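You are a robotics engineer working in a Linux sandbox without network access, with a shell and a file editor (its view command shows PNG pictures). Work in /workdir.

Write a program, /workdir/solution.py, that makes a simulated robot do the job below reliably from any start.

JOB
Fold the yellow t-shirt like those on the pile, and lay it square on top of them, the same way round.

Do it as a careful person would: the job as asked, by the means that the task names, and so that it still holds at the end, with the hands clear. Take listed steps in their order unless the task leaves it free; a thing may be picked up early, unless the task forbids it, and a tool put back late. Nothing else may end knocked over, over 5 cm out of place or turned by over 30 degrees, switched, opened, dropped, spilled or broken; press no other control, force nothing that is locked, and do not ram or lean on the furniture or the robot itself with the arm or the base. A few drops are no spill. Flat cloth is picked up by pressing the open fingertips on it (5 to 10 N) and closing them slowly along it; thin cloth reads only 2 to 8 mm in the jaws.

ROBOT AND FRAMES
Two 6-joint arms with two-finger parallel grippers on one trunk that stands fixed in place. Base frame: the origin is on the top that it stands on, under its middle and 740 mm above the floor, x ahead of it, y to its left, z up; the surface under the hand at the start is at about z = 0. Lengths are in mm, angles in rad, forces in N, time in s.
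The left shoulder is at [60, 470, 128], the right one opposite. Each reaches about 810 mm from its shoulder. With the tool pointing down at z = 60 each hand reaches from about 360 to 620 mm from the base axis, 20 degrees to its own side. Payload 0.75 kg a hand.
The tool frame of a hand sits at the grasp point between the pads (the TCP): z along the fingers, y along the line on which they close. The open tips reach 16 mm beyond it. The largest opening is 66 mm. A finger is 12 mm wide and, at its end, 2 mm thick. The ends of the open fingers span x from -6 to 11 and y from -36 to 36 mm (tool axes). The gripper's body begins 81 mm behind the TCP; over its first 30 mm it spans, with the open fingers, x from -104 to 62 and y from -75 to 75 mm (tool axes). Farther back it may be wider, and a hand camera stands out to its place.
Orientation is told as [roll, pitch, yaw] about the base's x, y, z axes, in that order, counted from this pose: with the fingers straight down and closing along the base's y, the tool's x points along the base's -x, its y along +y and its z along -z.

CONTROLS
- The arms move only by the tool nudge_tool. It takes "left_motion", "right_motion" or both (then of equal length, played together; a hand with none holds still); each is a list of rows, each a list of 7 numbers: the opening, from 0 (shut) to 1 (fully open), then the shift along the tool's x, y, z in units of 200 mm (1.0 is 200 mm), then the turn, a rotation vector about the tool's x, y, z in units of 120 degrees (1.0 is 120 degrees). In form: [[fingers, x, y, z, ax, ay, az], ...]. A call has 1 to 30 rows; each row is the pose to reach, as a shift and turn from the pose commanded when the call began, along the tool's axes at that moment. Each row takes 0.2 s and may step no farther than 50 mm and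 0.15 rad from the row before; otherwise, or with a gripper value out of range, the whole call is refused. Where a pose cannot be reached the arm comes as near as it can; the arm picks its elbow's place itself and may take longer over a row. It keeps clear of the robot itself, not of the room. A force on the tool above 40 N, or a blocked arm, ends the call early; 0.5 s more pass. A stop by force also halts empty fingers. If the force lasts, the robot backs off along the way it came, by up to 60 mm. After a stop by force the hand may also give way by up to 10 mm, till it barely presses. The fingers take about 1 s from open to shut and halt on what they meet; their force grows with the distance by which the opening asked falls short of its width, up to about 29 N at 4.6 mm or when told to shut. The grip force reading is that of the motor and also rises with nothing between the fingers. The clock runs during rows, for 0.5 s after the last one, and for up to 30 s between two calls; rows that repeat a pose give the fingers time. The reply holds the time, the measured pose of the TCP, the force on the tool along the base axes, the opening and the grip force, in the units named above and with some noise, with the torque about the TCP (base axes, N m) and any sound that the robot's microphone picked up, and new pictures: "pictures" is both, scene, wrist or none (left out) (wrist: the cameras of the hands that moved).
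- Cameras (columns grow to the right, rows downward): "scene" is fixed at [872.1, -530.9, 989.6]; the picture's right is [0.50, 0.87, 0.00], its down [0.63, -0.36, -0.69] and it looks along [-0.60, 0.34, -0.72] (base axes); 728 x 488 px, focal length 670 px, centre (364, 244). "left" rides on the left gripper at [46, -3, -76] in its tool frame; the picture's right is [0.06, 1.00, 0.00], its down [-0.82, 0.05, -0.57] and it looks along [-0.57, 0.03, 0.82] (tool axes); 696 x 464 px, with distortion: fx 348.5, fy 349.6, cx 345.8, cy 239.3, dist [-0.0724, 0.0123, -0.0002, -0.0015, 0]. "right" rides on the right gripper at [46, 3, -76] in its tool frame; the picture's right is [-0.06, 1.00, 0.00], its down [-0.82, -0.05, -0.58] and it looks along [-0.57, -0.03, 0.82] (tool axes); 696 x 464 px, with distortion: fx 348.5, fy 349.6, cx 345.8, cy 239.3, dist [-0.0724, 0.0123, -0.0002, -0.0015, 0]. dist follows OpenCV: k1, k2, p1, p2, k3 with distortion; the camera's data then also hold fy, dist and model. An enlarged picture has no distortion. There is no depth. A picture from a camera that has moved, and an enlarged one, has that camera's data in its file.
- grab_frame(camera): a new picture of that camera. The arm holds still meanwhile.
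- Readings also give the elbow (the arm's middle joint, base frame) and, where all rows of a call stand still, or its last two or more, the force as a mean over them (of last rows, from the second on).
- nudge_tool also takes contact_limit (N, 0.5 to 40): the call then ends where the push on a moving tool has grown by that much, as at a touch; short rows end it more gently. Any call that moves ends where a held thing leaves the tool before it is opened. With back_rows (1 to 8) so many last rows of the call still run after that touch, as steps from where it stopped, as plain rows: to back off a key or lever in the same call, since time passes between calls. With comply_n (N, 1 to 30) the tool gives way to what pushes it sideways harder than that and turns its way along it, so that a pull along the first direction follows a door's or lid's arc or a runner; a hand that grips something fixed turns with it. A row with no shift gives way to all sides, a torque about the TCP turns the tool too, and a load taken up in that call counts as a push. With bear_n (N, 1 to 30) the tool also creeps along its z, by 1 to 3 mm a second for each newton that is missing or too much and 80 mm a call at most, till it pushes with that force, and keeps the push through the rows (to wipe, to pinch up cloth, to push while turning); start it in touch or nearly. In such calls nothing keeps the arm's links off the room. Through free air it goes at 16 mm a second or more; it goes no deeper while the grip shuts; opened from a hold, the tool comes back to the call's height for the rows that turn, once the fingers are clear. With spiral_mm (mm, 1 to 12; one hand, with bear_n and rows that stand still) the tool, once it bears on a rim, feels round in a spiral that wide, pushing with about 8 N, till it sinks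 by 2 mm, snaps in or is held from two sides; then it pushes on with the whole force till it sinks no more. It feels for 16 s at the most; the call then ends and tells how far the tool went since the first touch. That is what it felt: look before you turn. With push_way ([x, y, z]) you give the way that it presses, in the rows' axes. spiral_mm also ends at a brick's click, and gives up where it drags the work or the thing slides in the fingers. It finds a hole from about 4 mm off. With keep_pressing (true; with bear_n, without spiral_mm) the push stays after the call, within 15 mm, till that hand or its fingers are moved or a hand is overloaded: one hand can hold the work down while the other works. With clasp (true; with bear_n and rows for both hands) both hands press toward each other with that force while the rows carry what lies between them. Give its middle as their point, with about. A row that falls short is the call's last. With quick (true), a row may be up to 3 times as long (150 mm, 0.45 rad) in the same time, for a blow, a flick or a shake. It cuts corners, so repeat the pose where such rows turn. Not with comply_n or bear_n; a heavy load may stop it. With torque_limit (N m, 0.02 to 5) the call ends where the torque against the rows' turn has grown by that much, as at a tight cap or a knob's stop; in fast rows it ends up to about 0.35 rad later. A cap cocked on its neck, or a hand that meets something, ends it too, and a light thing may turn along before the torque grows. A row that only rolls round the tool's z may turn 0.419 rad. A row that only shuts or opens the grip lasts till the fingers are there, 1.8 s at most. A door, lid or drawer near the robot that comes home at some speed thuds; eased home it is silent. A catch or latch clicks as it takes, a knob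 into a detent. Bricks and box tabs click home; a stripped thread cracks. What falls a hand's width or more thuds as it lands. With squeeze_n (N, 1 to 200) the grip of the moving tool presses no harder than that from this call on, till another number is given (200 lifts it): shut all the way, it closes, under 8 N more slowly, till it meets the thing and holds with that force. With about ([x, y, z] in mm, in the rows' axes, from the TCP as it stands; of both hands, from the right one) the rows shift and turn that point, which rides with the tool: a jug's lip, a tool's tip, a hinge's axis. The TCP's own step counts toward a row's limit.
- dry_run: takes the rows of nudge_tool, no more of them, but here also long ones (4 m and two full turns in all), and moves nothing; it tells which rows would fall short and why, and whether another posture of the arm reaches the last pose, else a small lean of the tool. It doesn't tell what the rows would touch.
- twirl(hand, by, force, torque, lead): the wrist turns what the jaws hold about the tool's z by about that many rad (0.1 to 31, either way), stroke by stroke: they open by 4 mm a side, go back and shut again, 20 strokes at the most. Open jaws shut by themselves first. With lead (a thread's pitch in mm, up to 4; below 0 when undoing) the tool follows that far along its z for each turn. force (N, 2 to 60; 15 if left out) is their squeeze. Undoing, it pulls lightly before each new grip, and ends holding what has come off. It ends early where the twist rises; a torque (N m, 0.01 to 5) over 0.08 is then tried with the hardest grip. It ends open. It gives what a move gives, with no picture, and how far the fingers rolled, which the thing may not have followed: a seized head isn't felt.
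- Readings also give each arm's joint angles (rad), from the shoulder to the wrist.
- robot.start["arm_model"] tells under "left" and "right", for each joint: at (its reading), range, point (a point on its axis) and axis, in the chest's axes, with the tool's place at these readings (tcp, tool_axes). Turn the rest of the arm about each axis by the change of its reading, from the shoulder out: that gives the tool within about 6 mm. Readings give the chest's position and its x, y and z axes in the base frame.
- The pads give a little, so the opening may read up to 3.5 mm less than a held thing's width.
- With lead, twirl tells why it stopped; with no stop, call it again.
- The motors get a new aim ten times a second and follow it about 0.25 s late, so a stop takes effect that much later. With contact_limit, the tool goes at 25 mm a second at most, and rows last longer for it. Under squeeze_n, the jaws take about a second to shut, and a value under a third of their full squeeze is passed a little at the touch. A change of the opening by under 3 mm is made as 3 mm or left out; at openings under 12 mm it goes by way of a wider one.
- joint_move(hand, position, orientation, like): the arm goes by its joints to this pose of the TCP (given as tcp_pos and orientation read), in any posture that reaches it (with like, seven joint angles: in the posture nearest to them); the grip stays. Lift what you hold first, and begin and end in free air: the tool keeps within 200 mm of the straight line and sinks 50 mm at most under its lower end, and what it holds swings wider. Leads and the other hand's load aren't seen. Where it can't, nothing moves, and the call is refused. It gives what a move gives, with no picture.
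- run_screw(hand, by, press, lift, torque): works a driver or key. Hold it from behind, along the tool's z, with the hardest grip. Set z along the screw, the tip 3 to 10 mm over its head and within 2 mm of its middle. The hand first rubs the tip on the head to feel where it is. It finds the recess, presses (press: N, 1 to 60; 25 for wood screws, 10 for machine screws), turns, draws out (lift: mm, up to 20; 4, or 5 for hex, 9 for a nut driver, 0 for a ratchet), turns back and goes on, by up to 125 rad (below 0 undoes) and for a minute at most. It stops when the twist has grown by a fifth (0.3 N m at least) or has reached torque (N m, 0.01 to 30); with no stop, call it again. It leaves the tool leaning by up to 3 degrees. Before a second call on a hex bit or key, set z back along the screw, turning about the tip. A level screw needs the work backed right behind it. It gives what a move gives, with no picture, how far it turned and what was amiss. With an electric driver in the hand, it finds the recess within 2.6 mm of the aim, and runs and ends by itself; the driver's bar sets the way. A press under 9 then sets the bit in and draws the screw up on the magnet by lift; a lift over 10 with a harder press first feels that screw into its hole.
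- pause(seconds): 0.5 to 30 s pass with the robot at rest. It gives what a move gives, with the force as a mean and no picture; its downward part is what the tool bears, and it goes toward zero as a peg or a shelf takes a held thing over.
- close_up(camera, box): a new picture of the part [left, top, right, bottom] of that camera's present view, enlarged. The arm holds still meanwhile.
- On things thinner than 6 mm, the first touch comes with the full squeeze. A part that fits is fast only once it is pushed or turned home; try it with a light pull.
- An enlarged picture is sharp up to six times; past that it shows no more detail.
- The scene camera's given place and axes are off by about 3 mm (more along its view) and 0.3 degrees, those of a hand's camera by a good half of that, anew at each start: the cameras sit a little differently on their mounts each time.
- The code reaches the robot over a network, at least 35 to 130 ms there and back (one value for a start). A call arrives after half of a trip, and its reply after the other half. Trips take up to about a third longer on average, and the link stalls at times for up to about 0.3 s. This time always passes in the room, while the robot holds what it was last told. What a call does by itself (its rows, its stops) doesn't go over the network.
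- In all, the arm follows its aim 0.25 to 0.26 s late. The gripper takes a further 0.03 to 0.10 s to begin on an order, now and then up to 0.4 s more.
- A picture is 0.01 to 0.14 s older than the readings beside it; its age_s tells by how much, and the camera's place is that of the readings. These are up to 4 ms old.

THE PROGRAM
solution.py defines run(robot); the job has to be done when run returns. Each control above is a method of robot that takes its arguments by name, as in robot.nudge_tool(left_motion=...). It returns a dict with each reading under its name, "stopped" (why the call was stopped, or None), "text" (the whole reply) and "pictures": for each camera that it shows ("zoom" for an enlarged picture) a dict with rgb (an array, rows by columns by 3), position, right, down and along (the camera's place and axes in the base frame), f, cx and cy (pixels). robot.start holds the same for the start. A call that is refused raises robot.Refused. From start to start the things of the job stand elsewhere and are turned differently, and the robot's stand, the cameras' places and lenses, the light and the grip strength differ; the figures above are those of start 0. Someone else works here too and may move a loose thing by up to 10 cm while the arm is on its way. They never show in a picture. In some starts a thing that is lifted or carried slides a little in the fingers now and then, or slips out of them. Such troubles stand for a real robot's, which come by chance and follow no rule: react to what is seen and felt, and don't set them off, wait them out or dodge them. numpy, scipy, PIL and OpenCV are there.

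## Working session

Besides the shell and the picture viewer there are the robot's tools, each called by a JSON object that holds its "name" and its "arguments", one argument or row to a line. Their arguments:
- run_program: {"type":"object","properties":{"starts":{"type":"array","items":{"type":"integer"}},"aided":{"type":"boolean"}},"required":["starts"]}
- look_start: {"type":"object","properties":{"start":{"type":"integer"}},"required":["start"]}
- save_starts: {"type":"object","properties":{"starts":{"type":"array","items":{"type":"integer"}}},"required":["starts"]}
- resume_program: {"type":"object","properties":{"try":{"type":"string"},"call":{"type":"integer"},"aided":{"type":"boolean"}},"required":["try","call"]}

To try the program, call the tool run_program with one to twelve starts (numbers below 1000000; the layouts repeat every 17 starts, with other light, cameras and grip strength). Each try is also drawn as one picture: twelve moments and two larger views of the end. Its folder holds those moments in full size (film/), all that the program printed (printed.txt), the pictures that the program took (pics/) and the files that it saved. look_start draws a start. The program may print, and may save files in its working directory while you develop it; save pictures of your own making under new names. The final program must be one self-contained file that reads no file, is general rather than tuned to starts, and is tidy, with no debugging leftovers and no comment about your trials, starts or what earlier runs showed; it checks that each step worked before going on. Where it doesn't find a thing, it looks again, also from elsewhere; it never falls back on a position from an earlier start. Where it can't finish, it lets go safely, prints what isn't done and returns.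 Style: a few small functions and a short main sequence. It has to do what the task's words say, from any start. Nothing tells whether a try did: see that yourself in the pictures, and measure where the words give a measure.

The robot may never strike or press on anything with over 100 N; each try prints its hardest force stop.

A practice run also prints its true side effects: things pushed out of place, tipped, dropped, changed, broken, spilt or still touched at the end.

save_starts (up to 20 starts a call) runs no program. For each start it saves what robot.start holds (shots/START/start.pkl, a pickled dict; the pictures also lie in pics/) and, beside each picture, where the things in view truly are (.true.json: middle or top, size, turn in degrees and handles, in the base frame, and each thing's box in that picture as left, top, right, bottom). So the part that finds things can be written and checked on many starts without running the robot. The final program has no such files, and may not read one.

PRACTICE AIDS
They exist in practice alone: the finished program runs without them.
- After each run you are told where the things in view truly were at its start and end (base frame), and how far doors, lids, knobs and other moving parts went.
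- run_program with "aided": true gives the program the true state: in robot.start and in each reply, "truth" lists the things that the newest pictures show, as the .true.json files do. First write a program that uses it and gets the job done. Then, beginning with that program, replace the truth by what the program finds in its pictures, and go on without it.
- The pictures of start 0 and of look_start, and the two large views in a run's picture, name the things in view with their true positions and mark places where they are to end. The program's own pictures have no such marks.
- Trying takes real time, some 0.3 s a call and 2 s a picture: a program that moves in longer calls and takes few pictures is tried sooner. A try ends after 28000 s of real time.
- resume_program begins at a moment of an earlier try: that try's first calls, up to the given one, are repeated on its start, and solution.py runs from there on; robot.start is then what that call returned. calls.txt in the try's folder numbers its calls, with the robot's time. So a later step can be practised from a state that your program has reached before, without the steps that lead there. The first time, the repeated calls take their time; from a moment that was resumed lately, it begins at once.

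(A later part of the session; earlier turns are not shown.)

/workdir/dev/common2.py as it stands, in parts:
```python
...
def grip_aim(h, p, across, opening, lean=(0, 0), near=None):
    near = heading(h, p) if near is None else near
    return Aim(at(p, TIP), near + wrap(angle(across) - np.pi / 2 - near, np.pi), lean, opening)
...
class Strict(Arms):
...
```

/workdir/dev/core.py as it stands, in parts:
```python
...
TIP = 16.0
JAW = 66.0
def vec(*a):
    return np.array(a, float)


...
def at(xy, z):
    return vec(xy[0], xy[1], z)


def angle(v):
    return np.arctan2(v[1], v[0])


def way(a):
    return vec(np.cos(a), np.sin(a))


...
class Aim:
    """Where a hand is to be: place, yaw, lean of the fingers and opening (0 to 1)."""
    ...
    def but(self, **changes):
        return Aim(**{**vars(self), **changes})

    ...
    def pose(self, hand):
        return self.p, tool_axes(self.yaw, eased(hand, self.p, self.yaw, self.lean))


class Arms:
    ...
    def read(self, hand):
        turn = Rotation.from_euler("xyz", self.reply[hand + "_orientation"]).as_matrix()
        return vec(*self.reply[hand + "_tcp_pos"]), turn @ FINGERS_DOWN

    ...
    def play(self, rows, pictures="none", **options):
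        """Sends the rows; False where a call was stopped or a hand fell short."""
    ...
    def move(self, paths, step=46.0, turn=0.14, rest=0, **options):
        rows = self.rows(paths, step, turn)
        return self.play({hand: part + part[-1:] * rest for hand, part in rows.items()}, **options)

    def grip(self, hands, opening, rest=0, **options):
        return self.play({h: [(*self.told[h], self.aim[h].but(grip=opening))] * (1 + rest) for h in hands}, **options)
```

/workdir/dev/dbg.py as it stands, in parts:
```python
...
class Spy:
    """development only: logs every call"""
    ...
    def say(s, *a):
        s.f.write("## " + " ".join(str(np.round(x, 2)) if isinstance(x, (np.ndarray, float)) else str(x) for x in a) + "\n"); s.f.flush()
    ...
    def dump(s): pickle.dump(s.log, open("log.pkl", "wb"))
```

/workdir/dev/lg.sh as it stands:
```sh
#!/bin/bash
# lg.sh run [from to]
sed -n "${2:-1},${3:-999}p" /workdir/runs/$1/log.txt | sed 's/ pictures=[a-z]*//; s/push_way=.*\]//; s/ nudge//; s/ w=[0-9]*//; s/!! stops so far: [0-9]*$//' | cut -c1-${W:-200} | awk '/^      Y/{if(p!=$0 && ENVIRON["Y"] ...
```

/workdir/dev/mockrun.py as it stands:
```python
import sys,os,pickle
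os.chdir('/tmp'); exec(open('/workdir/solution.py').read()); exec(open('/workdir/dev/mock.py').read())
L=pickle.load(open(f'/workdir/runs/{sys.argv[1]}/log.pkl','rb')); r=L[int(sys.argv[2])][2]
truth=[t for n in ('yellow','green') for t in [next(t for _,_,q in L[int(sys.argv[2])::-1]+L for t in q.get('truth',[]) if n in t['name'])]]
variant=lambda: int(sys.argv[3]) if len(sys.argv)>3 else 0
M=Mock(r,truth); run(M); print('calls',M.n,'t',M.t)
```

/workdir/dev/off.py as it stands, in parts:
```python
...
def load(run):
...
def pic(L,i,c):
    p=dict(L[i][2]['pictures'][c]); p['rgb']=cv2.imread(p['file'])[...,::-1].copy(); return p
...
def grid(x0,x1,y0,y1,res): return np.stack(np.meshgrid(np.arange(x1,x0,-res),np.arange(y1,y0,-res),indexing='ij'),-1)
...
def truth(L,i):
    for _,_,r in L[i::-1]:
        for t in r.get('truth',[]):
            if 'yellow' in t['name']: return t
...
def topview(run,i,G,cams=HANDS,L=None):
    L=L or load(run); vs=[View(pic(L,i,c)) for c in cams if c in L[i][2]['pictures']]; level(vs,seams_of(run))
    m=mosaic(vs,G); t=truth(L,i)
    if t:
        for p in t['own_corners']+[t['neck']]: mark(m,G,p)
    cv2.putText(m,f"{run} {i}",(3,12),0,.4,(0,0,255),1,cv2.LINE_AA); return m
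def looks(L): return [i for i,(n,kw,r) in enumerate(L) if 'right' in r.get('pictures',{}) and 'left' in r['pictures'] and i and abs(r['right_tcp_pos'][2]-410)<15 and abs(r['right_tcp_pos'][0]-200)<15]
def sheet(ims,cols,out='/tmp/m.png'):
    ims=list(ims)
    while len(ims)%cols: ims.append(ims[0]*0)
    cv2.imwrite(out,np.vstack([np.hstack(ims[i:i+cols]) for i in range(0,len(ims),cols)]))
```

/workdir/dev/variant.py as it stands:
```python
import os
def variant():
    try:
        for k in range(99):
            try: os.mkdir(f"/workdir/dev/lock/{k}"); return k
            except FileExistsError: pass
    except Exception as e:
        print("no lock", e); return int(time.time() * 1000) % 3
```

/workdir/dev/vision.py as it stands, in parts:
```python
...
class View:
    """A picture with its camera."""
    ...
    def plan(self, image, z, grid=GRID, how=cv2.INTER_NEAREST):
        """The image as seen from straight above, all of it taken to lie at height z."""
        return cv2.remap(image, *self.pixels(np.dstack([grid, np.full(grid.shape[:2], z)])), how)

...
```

```bash
cd /workdir/dev; ./lg.sh 012_start9 | cut -c1-170; rm -f /tmp/m.png; cat > tv.py <<'E'
exec(open('/workdir/dev/off.py').read())
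run=sys.argv[1]; L=load(run); G=grid(150,680,-220,290,1.05)
ii=[int(a) for a in sys.argv[2:]] or looks(L)[1:]
sheet([topview(run,i,G,L=L) for i in ii],3)
E
python3 tv.py 012_start9
```

```text
0 start t=146.4
      Y [[227, -123, 6], [225, 188, 15], [508, 265, 18], [533, -184, 8], [607, 54, 7]] open 0.87 top 34
1 t=148.2 | l5 [202, 197, 408] F[3, -5, 7] g64.2/0 | r5 [201, -199, 406] F[2, 4, 4] g66.0/0
2 t=152.8 | l19 [225, -111, 49] F[1, -2, 2] g29.4/0 | r19 [502, -162, 49] F[1, 2, 2] g30.3/0
3 t=153.7 | l1 [224, -110, 20] F[2, -7, 1] g29.4/0 | r1 [502, -163, 23] F[0, 0, 3] g30.3/0
      Y [[230, -122, 9], [225, 188, 15], [508, 265, 18], [533, -184, 8], [607, 54, 7]] open 0.88 top 34
4 t=155.2 | l2 [223, -110, 19] F[3, -4, 8] g29.7/1 | r2 [502, -163, 18] F[-3, -1, 6] g29.1/0 bear_n=6
      Y [[230, -122, 8], [225, 188, 15], [508, 265, 18], [533, -185, 8], [607, 54, 7]] open 0.88 top 34
5 t=160.9 | l1 [222, -109, 20] F[1, -1, 9] g2.4/33 | r1 [503, -164, 18] F[3, 2, 7] g3.3/14
      Y [[222, -114, 8], [227, 186, 15], [508, 265, 18], [528, -185, 9], [608, 52, 7]] open 0.88 top 33
6 t=163.9 | l11 [218, -24, 26] F[4, -9, 2] g2.4/34 | r11 [498, 28, 28] F[-8, -10, 1] g3.3/14
      Y [[220, -28, 14], [223, 185, 16], [508, 265, 18], [504, 13, 24], [607, 52, 8]] open 0.7 top 33
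7 t=166.0 | l1 [218, -24, 25] F[3, -7, 1] g19.2/0 | r1 [498, 29, 36] F[-6, -6, 0] g19.2/0
      Y [[229, -27, 27], [224, 184, 16], [508, 265, 18], [510, 11, 28], [607, 52, 8]] open 0.7 top 33
8 t=167.2 | l3 [221, 6, 26] F[4, -8, 0] g19.5/0 | r3 [500, 57, 28] F[-8, -9, 1] g19.2/0
      Y [[233, 2, 29], [223, 184, 16], [508, 265, 18], [512, 38, 21], [607, 53, 8]] open 0.68 top 34
9 t=172.1 | l20 [199, 197, 411] F[1, 1, -5] g66.0/0 | r20 [200, -198, 406] F[3, 6, 5] g66.0/0
      Y [[240, 13, 33], [223, 184, 16], [508, 265, 18], [524, 52, 29], [607, 53, 8]] open 0.68 top 34
10 t=176.1 | l16 [490, 244, 58] F[1, -1, 2] g29.7/0 | r16 [226, 191, 48] F[0, 1, 2] g30.3/0
11 t=177.1 | l1 [488, 245, 22] F[2, 0, 2] g29.7/0 | r1 [227, 192, 23] F[0, 1, 3] g30.3/0
      Y [[240, 13, 33], [220, 186, 6], [511, 264, 13], [524, 52, 29], [607, 53, 8]] open 0.69 top 34
12 t=178.1 | l2 [489, 245, 19] F[2, -1, 8] g29.7/0 | r2 [227, 195, 22] F[-4, -13, 5] g30.3/0 bear_n=6
      Y [[238, 13, 32], [220, 189, 5], [512, 263, 13], [524, 52, 29], [607, 53, 8]] open 0.69 top 35
13 t=183.8 | l1 [488, 240, 18] F[4, -3, 10] g3.3/11 | r1 [220, 197, 21] F[-4, -8, 6] g1.8/33
      Y [[234, 16, 27], [223, 196, 4], [506, 261, 14], [524, 52, 29], [607, 53, 8]] open 0.7 top 34
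14 t=186.8 | l11 [488, 62, 32] F[-2, 1, 1] g3.3/11 | r11 [222, 107, 25] F[4, 9, 1] g1.8/33
      Y [[235, 16, 27], [225, 105, 7], [512, 78, 41], [525, 51, 28], [606, 53, 8]] open 0.52 top 43
15 t=188.7 | l1 [488, 62, 32] F[-3, 3, 1] g20.1/0 | r1 [221, 108, 25] F[1, 1, 1] g19.8/0
      Y [[234, 17, 27], [230, 109, 8], [515, 79, 43], [524, 52, 28], [606, 53, 8]] open 0.53 top 43
16 t=190.0 | l3 [487, 31, 31] F[-5, 5, 0] g20.1/0 | r3 [224, 78, 25] F[4, 8, -2] g19.8/0
      Y [[239, 4, 34], [233, 80, 8], [510, 46, 48], [522, 29, 33], [606, 53, 8]] open 0.49 top 48
17 t=194.1 | l17 [198, 200, 404] F[2, -2, 3] g65.7/0 | r17 [202, -199, 409] F[1, 1, -2] g63.3/0
      Y [[239, 5, 34], [231, 80, 24], [512, 53, 50], [521, 38, 32], [607, 53, 8]] open 0.5 top 50
18 t=197.3 | l12 [219, 105, 54] F[0, 0, 2] g38.1/0 | r12 [223, -21, 58] F[0, 0, 2] g37.8/0
19 t=198.7 | l1 [221, 104, 24] F[0, 0, 4] g38.1/0 | r1 [222, -19, 26] F[2, 1, 3] g34.8/0
      Y [[238, 5, 33], [230, 85, 14], [512, 53, 50], [520, 38, 32], [607, 53, 8]] open 0.5 top 50
20 t=199.8 | l2 [221, 103, 24] F[-1, 2, 7] g38.1/0 | r2 [222, -18, 23] F[-2, -6, 9] g34.8/0 bear_n=6
      Y [[239, 5, 29], [229, 85, 13], [512, 52, 50], [520, 38, 32], [607, 53, 8]] open 0.5 top 50
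21 t=201.9 | l1 [222, 103, 22] F[-1, 2, 6] g1.8/33 | r1 [222, -17, 23] F[0, -3, 6] g4.5/33
      Y [[232, 10, 25], [217, 83, 9], [504, 49, 48], [511, 37, 31], [601, 51, 9]] open 0.5 top 48
22 t=205.9 | l16 [548, 104, 40] F[-10, 4, 1] g1.8/33 | r16 [548, -19, 40] F[-2, -1, 2] g4.5/33
      Y [[558, 9, 41], [545, 82, 25], [517, 47, 27], [515, 30, 19], [600, 51, 10]] open 0.28 top 57
23 t=207.8 | l1 [550, 103, 40] F[-5, 2, 1] g19.8/0 | r1 [549, -18, 42] F[4, 2, 2] g19.5/0
      Y [[564, 14, 36], [554, 79, 17], [516, 47, 29], [514, 31, 20], [601, 51, 10]] open 0.28 top 57
24 t=209.1 | l3 [582, 104, 44] F[-13, 6, 0] g19.8/0 | r3 [581, -20, 41] F[-6, -4, 1] g19.5/0
      Y [[583, 14, 9], [555, 78, 14], [517, 47, 28], [515, 31, 19], [607, 53, 5]] open 0.29 top 57
25 t=210.5 | l2 [584, 146, 96] F[12, -5, -1] g19.8/0 | r2 [582, -62, 91] F[1, 1, -4] g19.5/0
      Y [[582, 14, 11], [555, 78, 15], [517, 47, 28], [515, 31, 19], [606, 52, 5]] open 0.29 top 56
26 t=214.0 | l13 [200, 196, 410] F[1, -2, -3] g65.7/0 | r13 [203, -200, 408] F[1, 1, -4] g66.0/0
```

View /tmp/m.png

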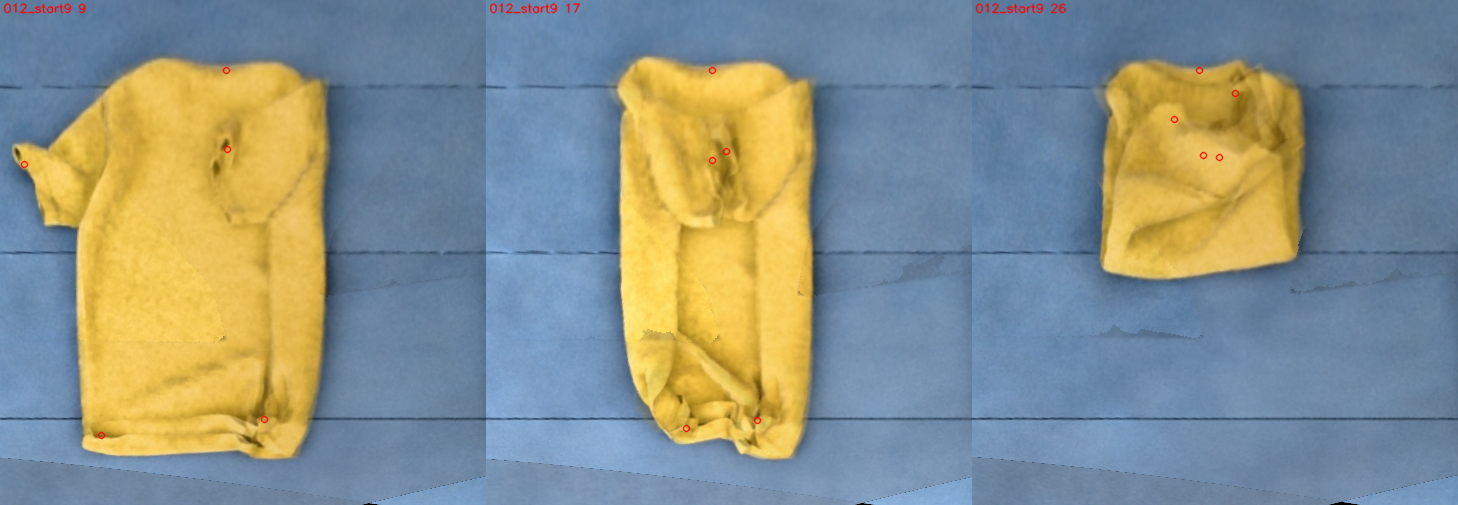

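```bash
cd /workdir/dev; cat > e10.py <<'E'
def run(robot):
    S = Spy(robot); A = Strict(S); V = variant(); S.say("variant", V)
    try:
        e, a, P, h = vec(396, 48), way(0.06), vec(321, -335), "right"
        lam, opening, push, sink = [(0.7, 1.0, 35, 0.8), (0.35, 1.0, 5, 0.8), (0.7, 0.8, 50, 0.8)][V]
        g = grip_aim(h, e, a, opening, a * lam, near=1.5); axes = g.pose(h)[1]
        low = min((TIP * axes[:, 2] + k * (g.grip * JAW / 2 + 2) * axes[:, 1] for k in (-1, 1)), key=lambda t: t[2])
        def tip(d, z, grip=g.grip): return g.but(p=at(e + d * a, z) - low, grip=grip)
        A.move({h: [tip(-18, 90), tip(-18, 20)], "left": [Aim(vec(330, 290, 260), -1.4, vec(0, -0.3), 1.0)]}, pictures="wrist"); A.told[h] = (A.read(h)[0] - vec(0, 0, 2), A.told[h][1])
        A.move({h: [tip(-18, 3)]})
        A.play({h: [(*A.told[h], A.aim[h])] * 2}, bear_n=3, push_way=list(map(float, axes.T @ vec(0, 0, -1))))
        z0 = (A.read(h)[0] + low)[2]; S.say("table at", z0); A.told[h] = (A.read(h)[0] - vec(0, 0, 2), A.told[h][1])
        A.move({h: [tip(push, z0 - 1)]}, step=12, pictures="both")
        p0 = A.aim[h].p; drop_by = (g.grip * JAW / 2 - 10) * np.sin(lam)
        A.move({h: [g.but(p=p0 - vec(0, 0, drop_by * sink), grip=0.3)]}, step=4)
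        A.grip([h], 0.0, pictures="both")
        yaw = g.yaw - np.pi - angle(a)
        def over(x, z, lean=0.0): return Aim(vec(x, P[1], z), yaw, vec(lean, 0))
        A.move({h: [A.aim[h].but(p=A.aim[h].p + at(a * 10, 110), lean=a * 0.3), A.aim[h].but(p=A.aim[h].p + at(a * 20, 260), lean=vec(0, 0))]}, step=30, pictures="both")
        A.move({h: [over(P[0] + 135, 290)]}, step=35, rest=1)
        A.move({"left": [Aim(vec(330, 60, 300), -1.4, vec(0, -0.4), 1.0)]}, pictures="both")
        A.move({h: [over(P[0] + 135, 235), over(P[0] - 30, 110), over(P[0] - 95, 70, 0.25)]}, step=22, pictures="both")
        A.grip([h], 0.6); A.move({h: [A.aim[h].but(p=A.aim[h].p + vec(-20, 0, 15)), A.aim[h].but(p=A.aim[h].p + vec(-20, 0, 90), grip=1.0)]}, step=20)
        A.move({h: [Aim(vec(P[0] - 70, P[1], 300), 0.3, grip=1.0)]}, rest=1, pictures="both")
    finally: S.dump()
E
rm -rf lock; mkdir lock; ./b.sh core.py dbg.py variant.py common.py common2.py e10.py; python3 mockrun.py 012_start9 26 0;  python3 mockrun.py 012_start9 26 1; tail -1 ../runs/012_start9/calls.txt
```

```text
built
calls 13 t 28.399999999999956
calls 13 t 27.199999999999953
74 214.0 s nudge_tool
```

{"name": "resume_program", "arguments": {
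  "try": "012_start9",
  "call": 74,
  "aided": true
}}

```text
start 9: the program ran to its end; ended at 246 s after 13 calls; force stops 0; side effects: none; picture: runs/013_start9/film.png
truly, at the start (base frame, mm): yellow t-shirt middle [260.0, 65.0, 22.0], its own corners (two of the hem, then the upper outer ends) [[217.0, 30.0, 3.0], [263.0, 72.0, 2.0], [308.0, 14.0, 1.0], [189.0, 166.0, 2.0]], the middle of its top edge [296.0, 111.0, 2.0], 22% lying open; folded green t-shirt middle [321.0, -335.0, 31.0], turned -89.0 degrees; folded white t-shirt middle [320.0, -343.0, 10.0], turned -91.0 degrees
truly, at the end (base frame, mm): yellow t-shirt middle [280.0, -327.0, 59.0], its own corners (two of the hem, then the upper outer ends) [[378.0, -310.0, 50.0], [322.0, -358.0, 44.0], [296.0, -309.0, 43.0], [315.0, -321.0, 46.0]], the middle of its top edge [405.0, -336.0, 46.0], 26% lying open; folded green t-shirt middle [321.0, -335.0, 31.0], turned -89.0 degrees; folded white t-shirt middle [320.0, -343.0, 10.0], turned -91.0 degrees
```

```bash
cd /workdir/dev; ./lg.sh 013_start9 | cut -c1-170
```

```text
0 start t=214.0
      Y [[582, 14, 11], [555, 78, 15], [517, 47, 28], [515, 31, 19], [606, 52, 5]] open 0.29 top 56
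## variant 0
1 t=217.3 | l13 [327, 294, 267] F[0, 0, 2] g65.7/0 | r13 [396, 53, 72] F[0, 1, 2] g66.0/0
2 t=218.2 | r1 [394, 50, 40] F[0, 0, 3] g66.0/0
3 t=219.3 | r2 [394, 50, 37] F[-1, 0, 4] g66.0/0 bear_n=3 
## table at 2.11
4 t=220.9 | r5 [427, 61, 37] F[-12, -13, 8] g66.0/0
      Y [[582, 14, 11], [555, 78, 14], [518, 47, 28], [515, 31, 19], [607, 52, 5]] open 0.28 top 56
5 t=222.5 | r4 [451, 49, 23] F[-4, -6, 4] g18.9/2
      Y [[591, 12, 10], [562, 72, 15], [523, 43, 30], [524, 27, 20], [615, 50, 7]] open 0.26 top 50
6 t=223.7 | r1 [454, 49, 26] F[-3, -7, 4] g9.3/33
      Y [[591, 12, 9], [560, 69, 14], [521, 42, 31], [523, 28, 21], [615, 50, 6]] open 0.26 top 52
7 t=226.3 | r9 [470, 49, 258] F[3, 2, -3] g9.0/32
      Y [[511, 73, 94], [511, 110, 179], [510, 71, 183], [495, 72, 165], [485, 99, 81]] open 0.12 top 294
8 t=232.1 | r25 [459, -340, 276] F[10, 3, 4] g8.4/30
      Y [[443, -311, 109], [430, -354, 165], [439, -325, 194], [457, -319, 174], [489, -334, 88]] open 0.11 top 297
9 t=234.2 | l6 [330, 64, 307] F[-5, 6, -4] g65.7/0
      Y [[443, -312, 109], [430, -354, 165], [440, -326, 194], [457, -320, 174], [493, -341, 88]] open 0.11 top 297
10 t=238.1 | r16 [230, -333, 73] F[4, 3, 4] g8.7/32
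      Y [[378, -312, 49], [322, -359, 44], [296, -310, 43], [315, -321, 46], [404, -341, 52]] open 0.21 top 121
11 t=240.0 | r1 [230, -334, 73] F[2, 1, -1] g39.6/0
      Y [[379, -311, 49], [322, -358, 45], [296, -309, 43], [316, -321, 46], [405, -336, 46]] open 0.24 top 120
12 t=241.9 | r6 [202, -341, 154] F[1, 0, -3] g66.0/0
      Y [[378, -310, 50], [322, -358, 44], [296, -309, 43], [315, -321, 46], [405, -336, 46]] open 0.26 top 98
13 t=245.6 | r15 [248, -340, 298] F[-3, -1, -4] g66.0/0
```

View /workdir/runs/013_start9/film.png

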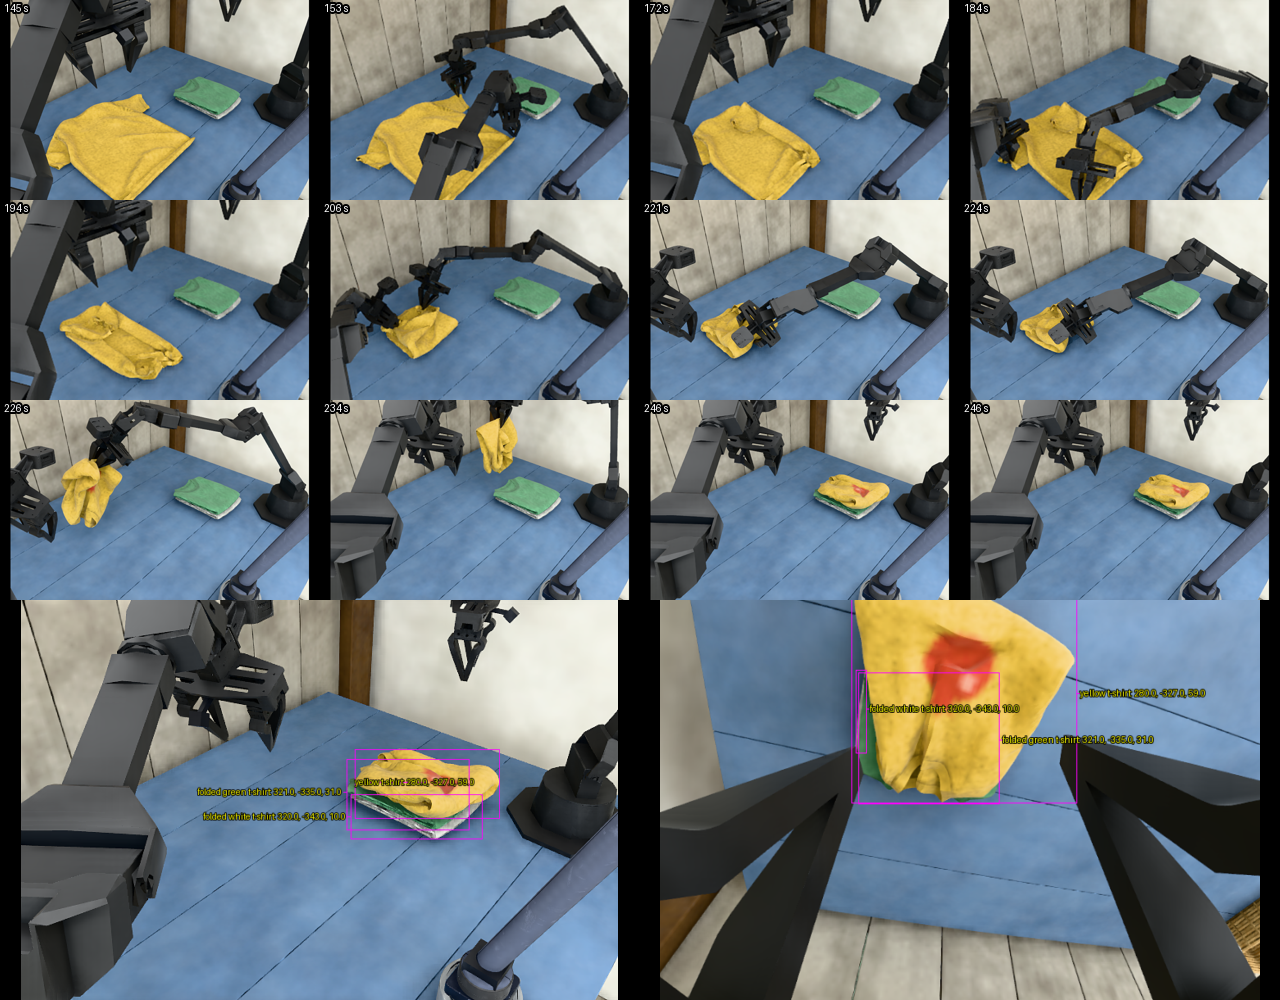

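```bash
cd /workdir/dev
cat > e11.py <<'E'
def scoop(A, S, h, e, a, lam, opening, push, near):
    g = grip_aim(h, e, a, opening, a * lam, near=near); axes = g.pose(h)[1]
    low = min((TIP * axes[:, 2] + k * (g.grip * JAW / 2 + 2) * axes[:, 1] for k in (-1, 1)), key=lambda t: t[2])
    def tip(d, z, grip=g.grip): return g.but(p=at(e + d * a, z) - low, grip=grip)
    A.move({h: [tip(-18, 90), tip(-18, 20)]}); A.told[h] = (A.read(h)[0] - vec(0, 0, 2), A.told[h][1])
    A.move({h: [tip(-18, 3)]})
    A.play({h: [(*A.told[h], A.aim[h])] * 2}, bear_n=3, push_way=list(map(float, axes.T @ vec(0, 0, -1))))
    z0 = (A.read(h)[0] + low)[2]; S.say("table at", z0); A.told[h] = (A.read(h)[0], A.told[h][1])
    A.move({h: [tip(-15, z0 + 3), tip(push, z0 + 3)]}, step=12)
    p0 = A.aim[h].p; drop_by = (g.grip * JAW / 2 - 10) * np.sin(lam)
    A.move({h: [g.but(p=p0 - vec(0, 0, drop_by * 0.8), grip=0.3)]}, step=4)
    A.grip([h], 0.0, pictures="both")
def final_look(A, P):
    A.move({"right": [A.aim["right"].but(p=at(A.aim["right"].p, 200), grip=1.0), Aim(vec(P[0] - 30, P[1], 340), 0.0, grip=1.0)]}, rest=1, pictures="both")
def run(robot):
    S = Spy(robot); A = Strict(S); V = variant(); S.say("variant", V)
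    try:
        P, h = vec(321, -335), "right"
        A.move({"left": [Aim(vec(330, 290, 300), -1.4, vec(0, -0.3), 1.0)]})
        scoop(A, S, h, vec(508, -54), vec(0, 1), 0.7, 1.0, 35, 0.0); p = A.aim[h].p
        if V == 0:
            def over(y, z, lean=0.0): return Aim(vec(P[0], P[1] + y, z), 0.0, vec(0, lean))
            A.move({h: [Aim(p + vec(0, 15, 100), 0, vec(0, 0.3)), Aim(p + vec(0, 60, 200), 0)]}, step=25, pictures="both")
            A.move({h: [over(200, 260), over(-85, 260)], "left": [Aim(vec(330, 60, 300), -1.4, vec(0, -0.4), 1.0)]}, step=30, rest=2, pictures="both")
            A.move({h: [over(-85, 215), over(10, 115, -0.3), over(62, 68, -0.7)]}, step=20, pictures="both")
            A.grip([h], 0.5); A.move({h: [over(115, 72, -0.7).but(grip=0.5)]}, step=15)
        else:
            def over(y, z, lean=0.7): return Aim(vec(P[0], P[1] + y, z), 0.0, vec(0, lean))
            A.move({h: [Aim(vec(470, -45, 30), 0, vec(0, 0.7)), over(215, 40), over(150, 115)]}, step=20, pictures="both")
            A.move({h: [over(60, 115), over(-20, 85), over(-62, 66)], "left": [Aim(vec(330, 60, 300), -1.4, vec(0, -0.4), 1.0)]}, step=20, pictures="both")
            A.grip([h], 0.5); A.move({h: [over(-115, 68).but(grip=0.5)]}, step=15)
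        final_look(A, P)
    finally: S.dump()
E
rm -rf lock; mkdir lock; ./b.sh core.py dbg.py variant.py common.py common2.py e11.py; python3 mockrun.py 012_start9 26 0;  python3 mockrun.py 012_start9 26 1
```

```text
built
calls 13 t 25.799999999999965
calls 12 t 23.79999999999997
```

{"name": "resume_program", "arguments": {
  "try": "012_start9",
  "call": 74,
  "aided": true
}}

```text
start 9: the program ran to its end; ended at 243 s after 13 calls; force stops 0; side effects: none; picture: runs/014_start9/film.png
truly, at the start (base frame, mm): yellow t-shirt middle [260.0, 65.0, 22.0], its own corners (two of the hem, then the upper outer ends) [[217.0, 30.0, 3.0], [263.0, 72.0, 2.0], [308.0, 14.0, 1.0], [189.0, 166.0, 2.0]], the middle of its top edge [296.0, 111.0, 2.0], 22% lying open; folded green t-shirt middle [321.0, -335.0, 31.0], turned -89.0 degrees; folded white t-shirt middle [320.0, -343.0, 10.0], turned -91.0 degrees
truly, at the end (base frame, mm): yellow t-shirt middle [295.0, -314.0, 59.0], its own corners (two of the hem, then the upper outer ends) [[386.0, -264.0, 45.0], [331.0, -337.0, 52.0], [315.0, -259.0, 43.0], [323.0, -324.0, 63.0]], the middle of its top edge [416.0, -330.0, 43.0], 26% lying open; folded green t-shirt middle [321.0, -335.0, 31.0], turned -89.0 degrees; folded white t-shirt middle [320.0, -343.0, 10.0], turned -91.0 degrees
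```

{"name": "resume_program", "arguments": {
  "try": "012_start9",
  "call": 74,
  "aided": true
}}

```text
start 9: the program ran to its end; ended at 241 s after 12 calls; force stops 0; side effects: none; picture: runs/015_start9/film.png
truly, at the start (base frame, mm): yellow t-shirt middle [260.0, 65.0, 22.0], its own corners (two of the hem, then the upper outer ends) [[217.0, 30.0, 3.0], [263.0, 72.0, 2.0], [308.0, 14.0, 1.0], [189.0, 166.0, 2.0]], the middle of its top edge [296.0, 111.0, 2.0], 22% lying open; folded green t-shirt middle [321.0, -335.0, 31.0], turned -89.0 degrees; folded white t-shirt middle [320.0, -343.0, 10.0], turned -91.0 degrees
truly, at the end (base frame, mm): yellow t-shirt middle [306.0, -381.0, 56.0], its own corners (two of the hem, then the upper outer ends) [[394.0, -421.0, 54.0], [377.0, -369.0, 53.0], [331.0, -375.0, 70.0], [326.0, -395.0, 62.0]], the middle of its top edge [395.0, -359.0, 44.0], 26% lying open; folded green t-shirt middle [319.0, -391.0, 31.0], turned -89.0 degrees; folded white t-shirt middle [319.0, -370.0, 10.0], turned -92.0 degrees
```

```bash
cd /workdir/dev; rm -f /tmp/m.png; cat > sc.py <<'E'
exec(open('/workdir/dev/off.py').read())
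ims=[]
for run in sys.argv[1:]:
    L=load(run); print(run,[ (r['right_finger_gap']) for _,_,r in L][5:], truth(L,len(L)-1))
    ii=[i for i in range(1,len(L)) if 'scene' in L[i][2]['pictures']][-4:]
    row=[cv2.resize(pic(L,i,'scene')['rgb'][20:300,230:650,::-1],(390,260)) for i in ii]
    v=View(pic(L,len(L)-1,'right')); G=grid(170,482,-490,-180,1.2); row[-1]=np.hstack([row[-1][:,130:],v.plan(v.rgb,60,G,cv2.INTER_LINEAR)[:260,:258,::-1]])
    ims.append(np.hstack(row))
sheet(ims,1)
E
python3 sc.py 014_start9 015_start9
```

```text
014_start9 [66.0, 18.9, 10.5, 10.2, 10.2, 10.2, 33.0, 33.0, 65.7] {'name': 'yellow t-shirt', 'centre': [295.0, -314.0, 59.0], 'corners': [[415.0, -410.0, 51.0], [378.0, -219.0, 42.0], [212.0, -248.0, 69.0], [212.0, -408.0, 71.0]], 'top_z': 96.0, 'own_corners': [[386.0, -264.0, 45.0], [331.0, -337.0, 52.0], [315.0, -259.0, 43.0], [323.0, -324.0, 63.0]], 'lies_open': 0.26, 'neck': [416.0, -330.0, 43.0]}
015_start9 [66.0, 21.3, 10.5, 10.5, 10.8, 32.4, 32.1, 66.0] {'name': 'yellow t-shirt', 'centre': [306.0, -381.0, 56.0], 'corners': [[428.0, -304.0, 51.0], [238.0, -266.0, 54.0], [220.0, -459.0, 53.0], [379.0, -475.0, 77.0]], 'top_z': 99.0, 'own_corners': [[394.0, -421.0, 54.0], [377.0, -369.0, 53.0], [331.0, -375.0, 70.0], [326.0, -395.0, 62.0]], 'lies_open': 0.26, 'neck': [395.0, -359.0, 44.0]}
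```

View /tmp/m.png

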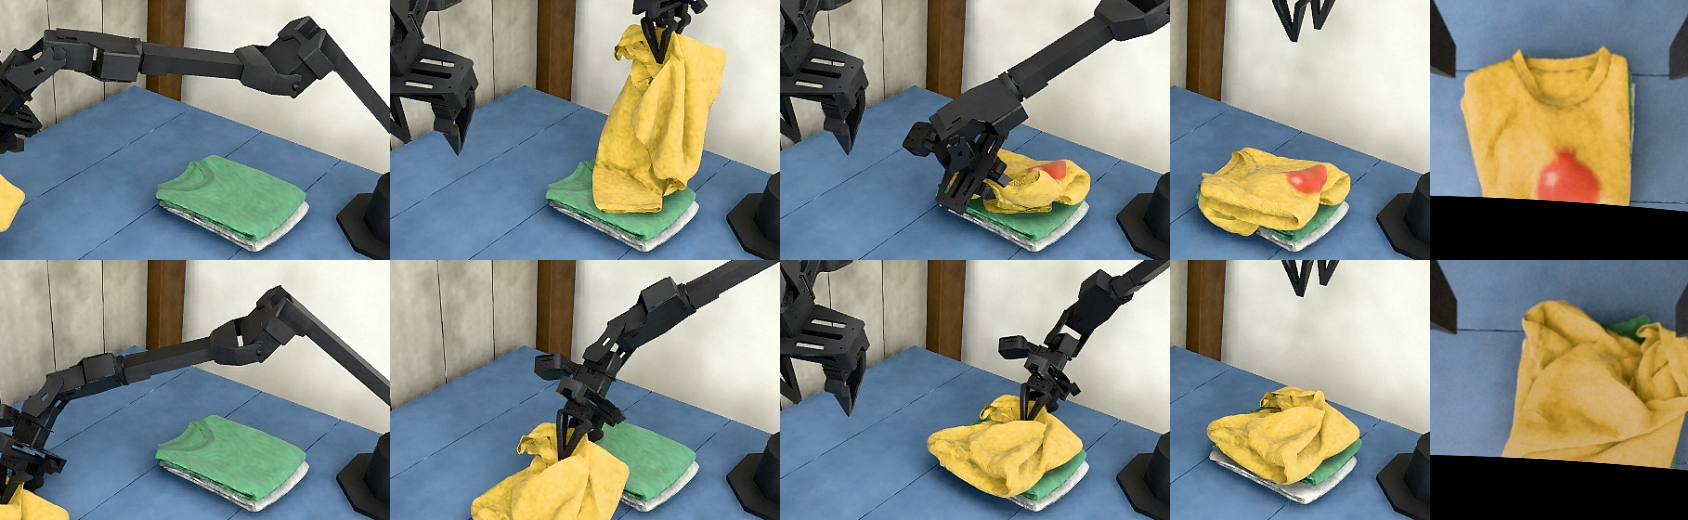

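```bash
cd /workdir/dev; rm -f /tmp/m.png
cat > /tmp/a.py <<'E'
exec(open('/workdir/dev/off.py').read())
L=load('014_start9'); ii=[i for i in range(1,len(L)) if 'scene' in L[i][2]['pictures']]; print(ii)
a=cv2.resize(pic(L,ii[-3],'scene')['rgb'][20:280,350:610,::-1],(520,520),interpolation=cv2.INTER_CUBIC)
b=cv2.resize(pic(L,ii[-1],'scene')['rgb'][130:300,380:600,::-1],(672,520),interpolation=cv2.INTER_CUBIC)
c=cv2.resize(pic(L,ii[-3],'left')['rgb'][::-1,::-1,::-1][100:,150:520],(528,520))
sheet([np.hstack([a,c,b])],1)
E
python3 /tmp/a.py
```

```text
[7, 8, 9, 10, 13]
```

View /tmp/m.png

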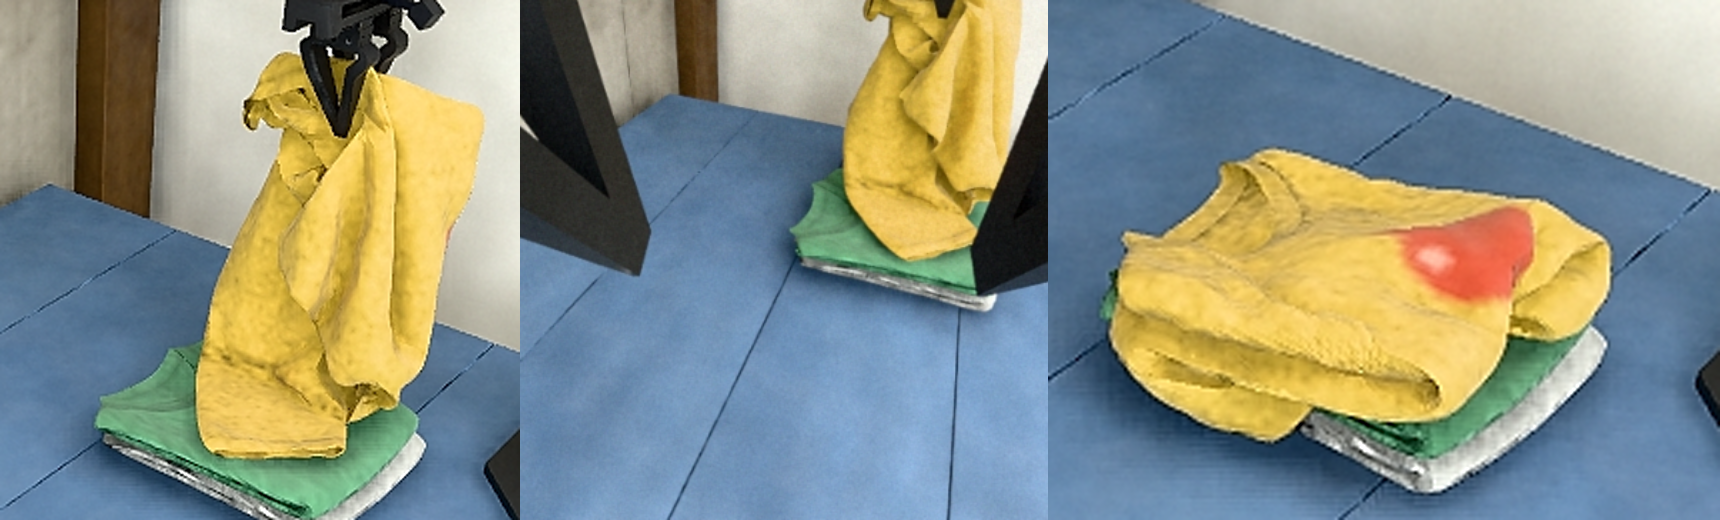

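```bash
cd /workdir/dev; python3 - <<'E'
s=open('e11.py').read(); i=s.index('def run(robot)')
open('common3.py','w').write(s[:i])
E
cat > e12.py <<'E'
def run(robot):
    S = Spy(robot); A = Strict(S); V = variant(); S.say("variant", V)
    try:
        P, h = vec(321, -335), "right"
        A.move({"left": [Aim(vec(330, 290, 300), -1.4, vec(0, -0.3), 1.0)]})
        scoop(A, S, h, vec(503, -54), vec(0, 1), 0.82, 1.0, 75, 0.0); p = A.aim[h].p
        if V == 0:
            def over(y, z, lean=1.55, x=0): return Aim(vec(P[0] + x, P[1] + y, z), 0.0, vec(0, lean))
            A.move({h: [Aim(p + vec(0, 0, 50), 0, vec(0, 1.0)), Aim(p + vec(0, -20, 170), 0, vec(0, 1.55))]}, step=25, pictures="both")
            A.move({h: [over(-30, 190)], "left": [Aim(vec(330, 60, 300), -1.4, vec(0, -0.4), 1.0)]}, step=25, rest=2, pictures="both")
            A.move({h: [over(-20, 130), over(-30, 85, 1.4), over(-32, 58, 1.2)]}, step=15, pictures="both")
            A.grip([h], 0.35); A.move({h: [over(-130, 62, 1.2).but(grip=0.35)]}, step=15)
        else:
            def over(y, z, lean=0.0): return Aim(vec(P[0], P[1] + y, z), 0.0, vec(0, lean))
            A.move({h: [Aim(p + vec(0, 15, 90), 0, vec(0, 0.4)), Aim(p + vec(0, 40, 180), 0)]}, step=25, pictures="both")
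            A.move({h: [over(200, 230), over(-70, 230)], "left": [Aim(vec(330, 60, 300), -1.4, vec(0, -0.4), 1.0)]}, step=30, rest=2, pictures="both")
            A.move({h: [over(-70, 190, -0.3), over(-20, 130, -0.9), over(20, 80, -1.2), over(30, 60, -1.2)]}, step=15, pictures="both")
            A.grip([h], 0.35); A.move({h: [over(130, 64, -1.2).but(grip=0.35)]}, step=15)
        final_look(A, P - vec(40, 0))
    finally: S.dump()
E
sed -i 's/pic(L,i,.scene.)\[.rgb.\]\[20:300,230:650/pic(L,i,"scene")["rgb"][20:300,250:670/' sc.py
rm -rf lock; mkdir lock; ./b.sh core.py dbg.py variant.py common.py common2.py common3.py e12.py; python3 mockrun.py 012_start9 26 0;  python3 mockrun.py 012_start9 26 1
```

```text
built
calls 13 t 26.199999999999964
calls 13 t 27.59999999999996
```

{"name": "resume_program", "arguments": {
  "try": "012_start9",
  "call": 74,
  "aided": true
}}

```text
start 9: the program ran to its end; ended at 242 s after 13 calls; force stops 0; side effects: none; picture: runs/016_start9/film.png
truly, at the start (base frame, mm): yellow t-shirt middle [260.0, 65.0, 22.0], its own corners (two of the hem, then the upper outer ends) [[217.0, 30.0, 3.0], [263.0, 72.0, 2.0], [308.0, 14.0, 1.0], [189.0, 166.0, 2.0]], the middle of its top edge [296.0, 111.0, 2.0], 22% lying open; folded green t-shirt middle [321.0, -335.0, 31.0], turned -89.0 degrees; folded white t-shirt middle [320.0, -343.0, 10.0], turned -91.0 degrees
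truly, at the end (base frame, mm): yellow t-shirt middle [315.0, -393.0, 54.0], its own corners (two of the hem, then the upper outer ends) [[398.0, -424.0, 44.0], [361.0, -373.0, 55.0], [346.0, -209.0, 1.0], [333.0, -402.0, 78.0]], the middle of its top edge [382.0, -429.0, 43.0], 31% lying open; folded green t-shirt middle [316.0, -403.0, 31.0], turned -86.0 degrees; folded white t-shirt middle [318.0, -388.0, 10.0], turned -89.0 degrees
```

{"name": "resume_program", "arguments": {
  "try": "012_start9",
  "call": 74,
  "aided": true
}}

```text
start 9: the program ran to its end; ended at 245 s after 13 calls; force stops 0; side effects: none; picture: runs/017_start9/film.png
truly, at the start (base frame, mm): yellow t-shirt middle [260.0, 65.0, 22.0], its own corners (two of the hem, then the upper outer ends) [[217.0, 30.0, 3.0], [263.0, 72.0, 2.0], [308.0, 14.0, 1.0], [189.0, 166.0, 2.0]], the middle of its top edge [296.0, 111.0, 2.0], 22% lying open; folded green t-shirt middle [321.0, -335.0, 31.0], turned -89.0 degrees; folded white t-shirt middle [320.0, -343.0, 10.0], turned -91.0 degrees
truly, at the end (base frame, mm): yellow t-shirt middle [305.0, -231.0, 41.0], its own corners (two of the hem, then the upper outer ends) [[388.0, -192.0, 6.0], [353.0, -274.0, 53.0], [300.0, -206.0, 1.0], [334.0, -227.0, 36.0]], the middle of its top edge [414.0, -246.0, 43.0], 24% lying open; folded green t-shirt middle [321.0, -328.0, 31.0], turned -89.0 degrees; folded white t-shirt middle [321.0, -336.0, 10.0], turned -91.0 degrees
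```

```bash
cd /workdir/dev; rm -f /tmp/m.png; python3 sc.py 016_start9 017_start9
```

```text
016_start9 [66.0, 18.6, 10.5, 10.2, 10.2, 10.5, 21.9, 23.1, 66.0] {'name': 'yellow t-shirt', 'centre': [315.0, -393.0, 54.0], 'corners': [[399.0, -478.0, 70.0], [357.0, -213.0, 4.0], [233.0, -300.0, 59.0], [245.0, -500.0, 50.0]], 'top_z': 107.0, 'own_corners': [[398.0, -424.0, 44.0], [361.0, -373.0, 55.0], [346.0, -209.0, 1.0], [333.0, -402.0, 78.0]], 'lies_open': 0.31, 'neck': [382.0, -429.0, 43.0]}
017_start9 [66.0, 18.6, 10.8, 10.8, 10.5, 10.5, 22.5, 23.4, 65.7] {'name': 'yellow t-shirt', 'centre': [305.0, -231.0, 41.0], 'corners': [[416.0, -314.0, 47.0], [400.0, -150.0, 25.0], [222.0, -160.0, 17.0], [223.0, -318.0, 74.0]], 'top_z': 89.0, 'own_corners': [[388.0, -192.0, 6.0], [353.0, -274.0, 53.0], [300.0, -206.0, 1.0], [334.0, -227.0, 36.0]], 'lies_open': 0.24, 'neck': [414.0, -246.0, 43.0]}
```

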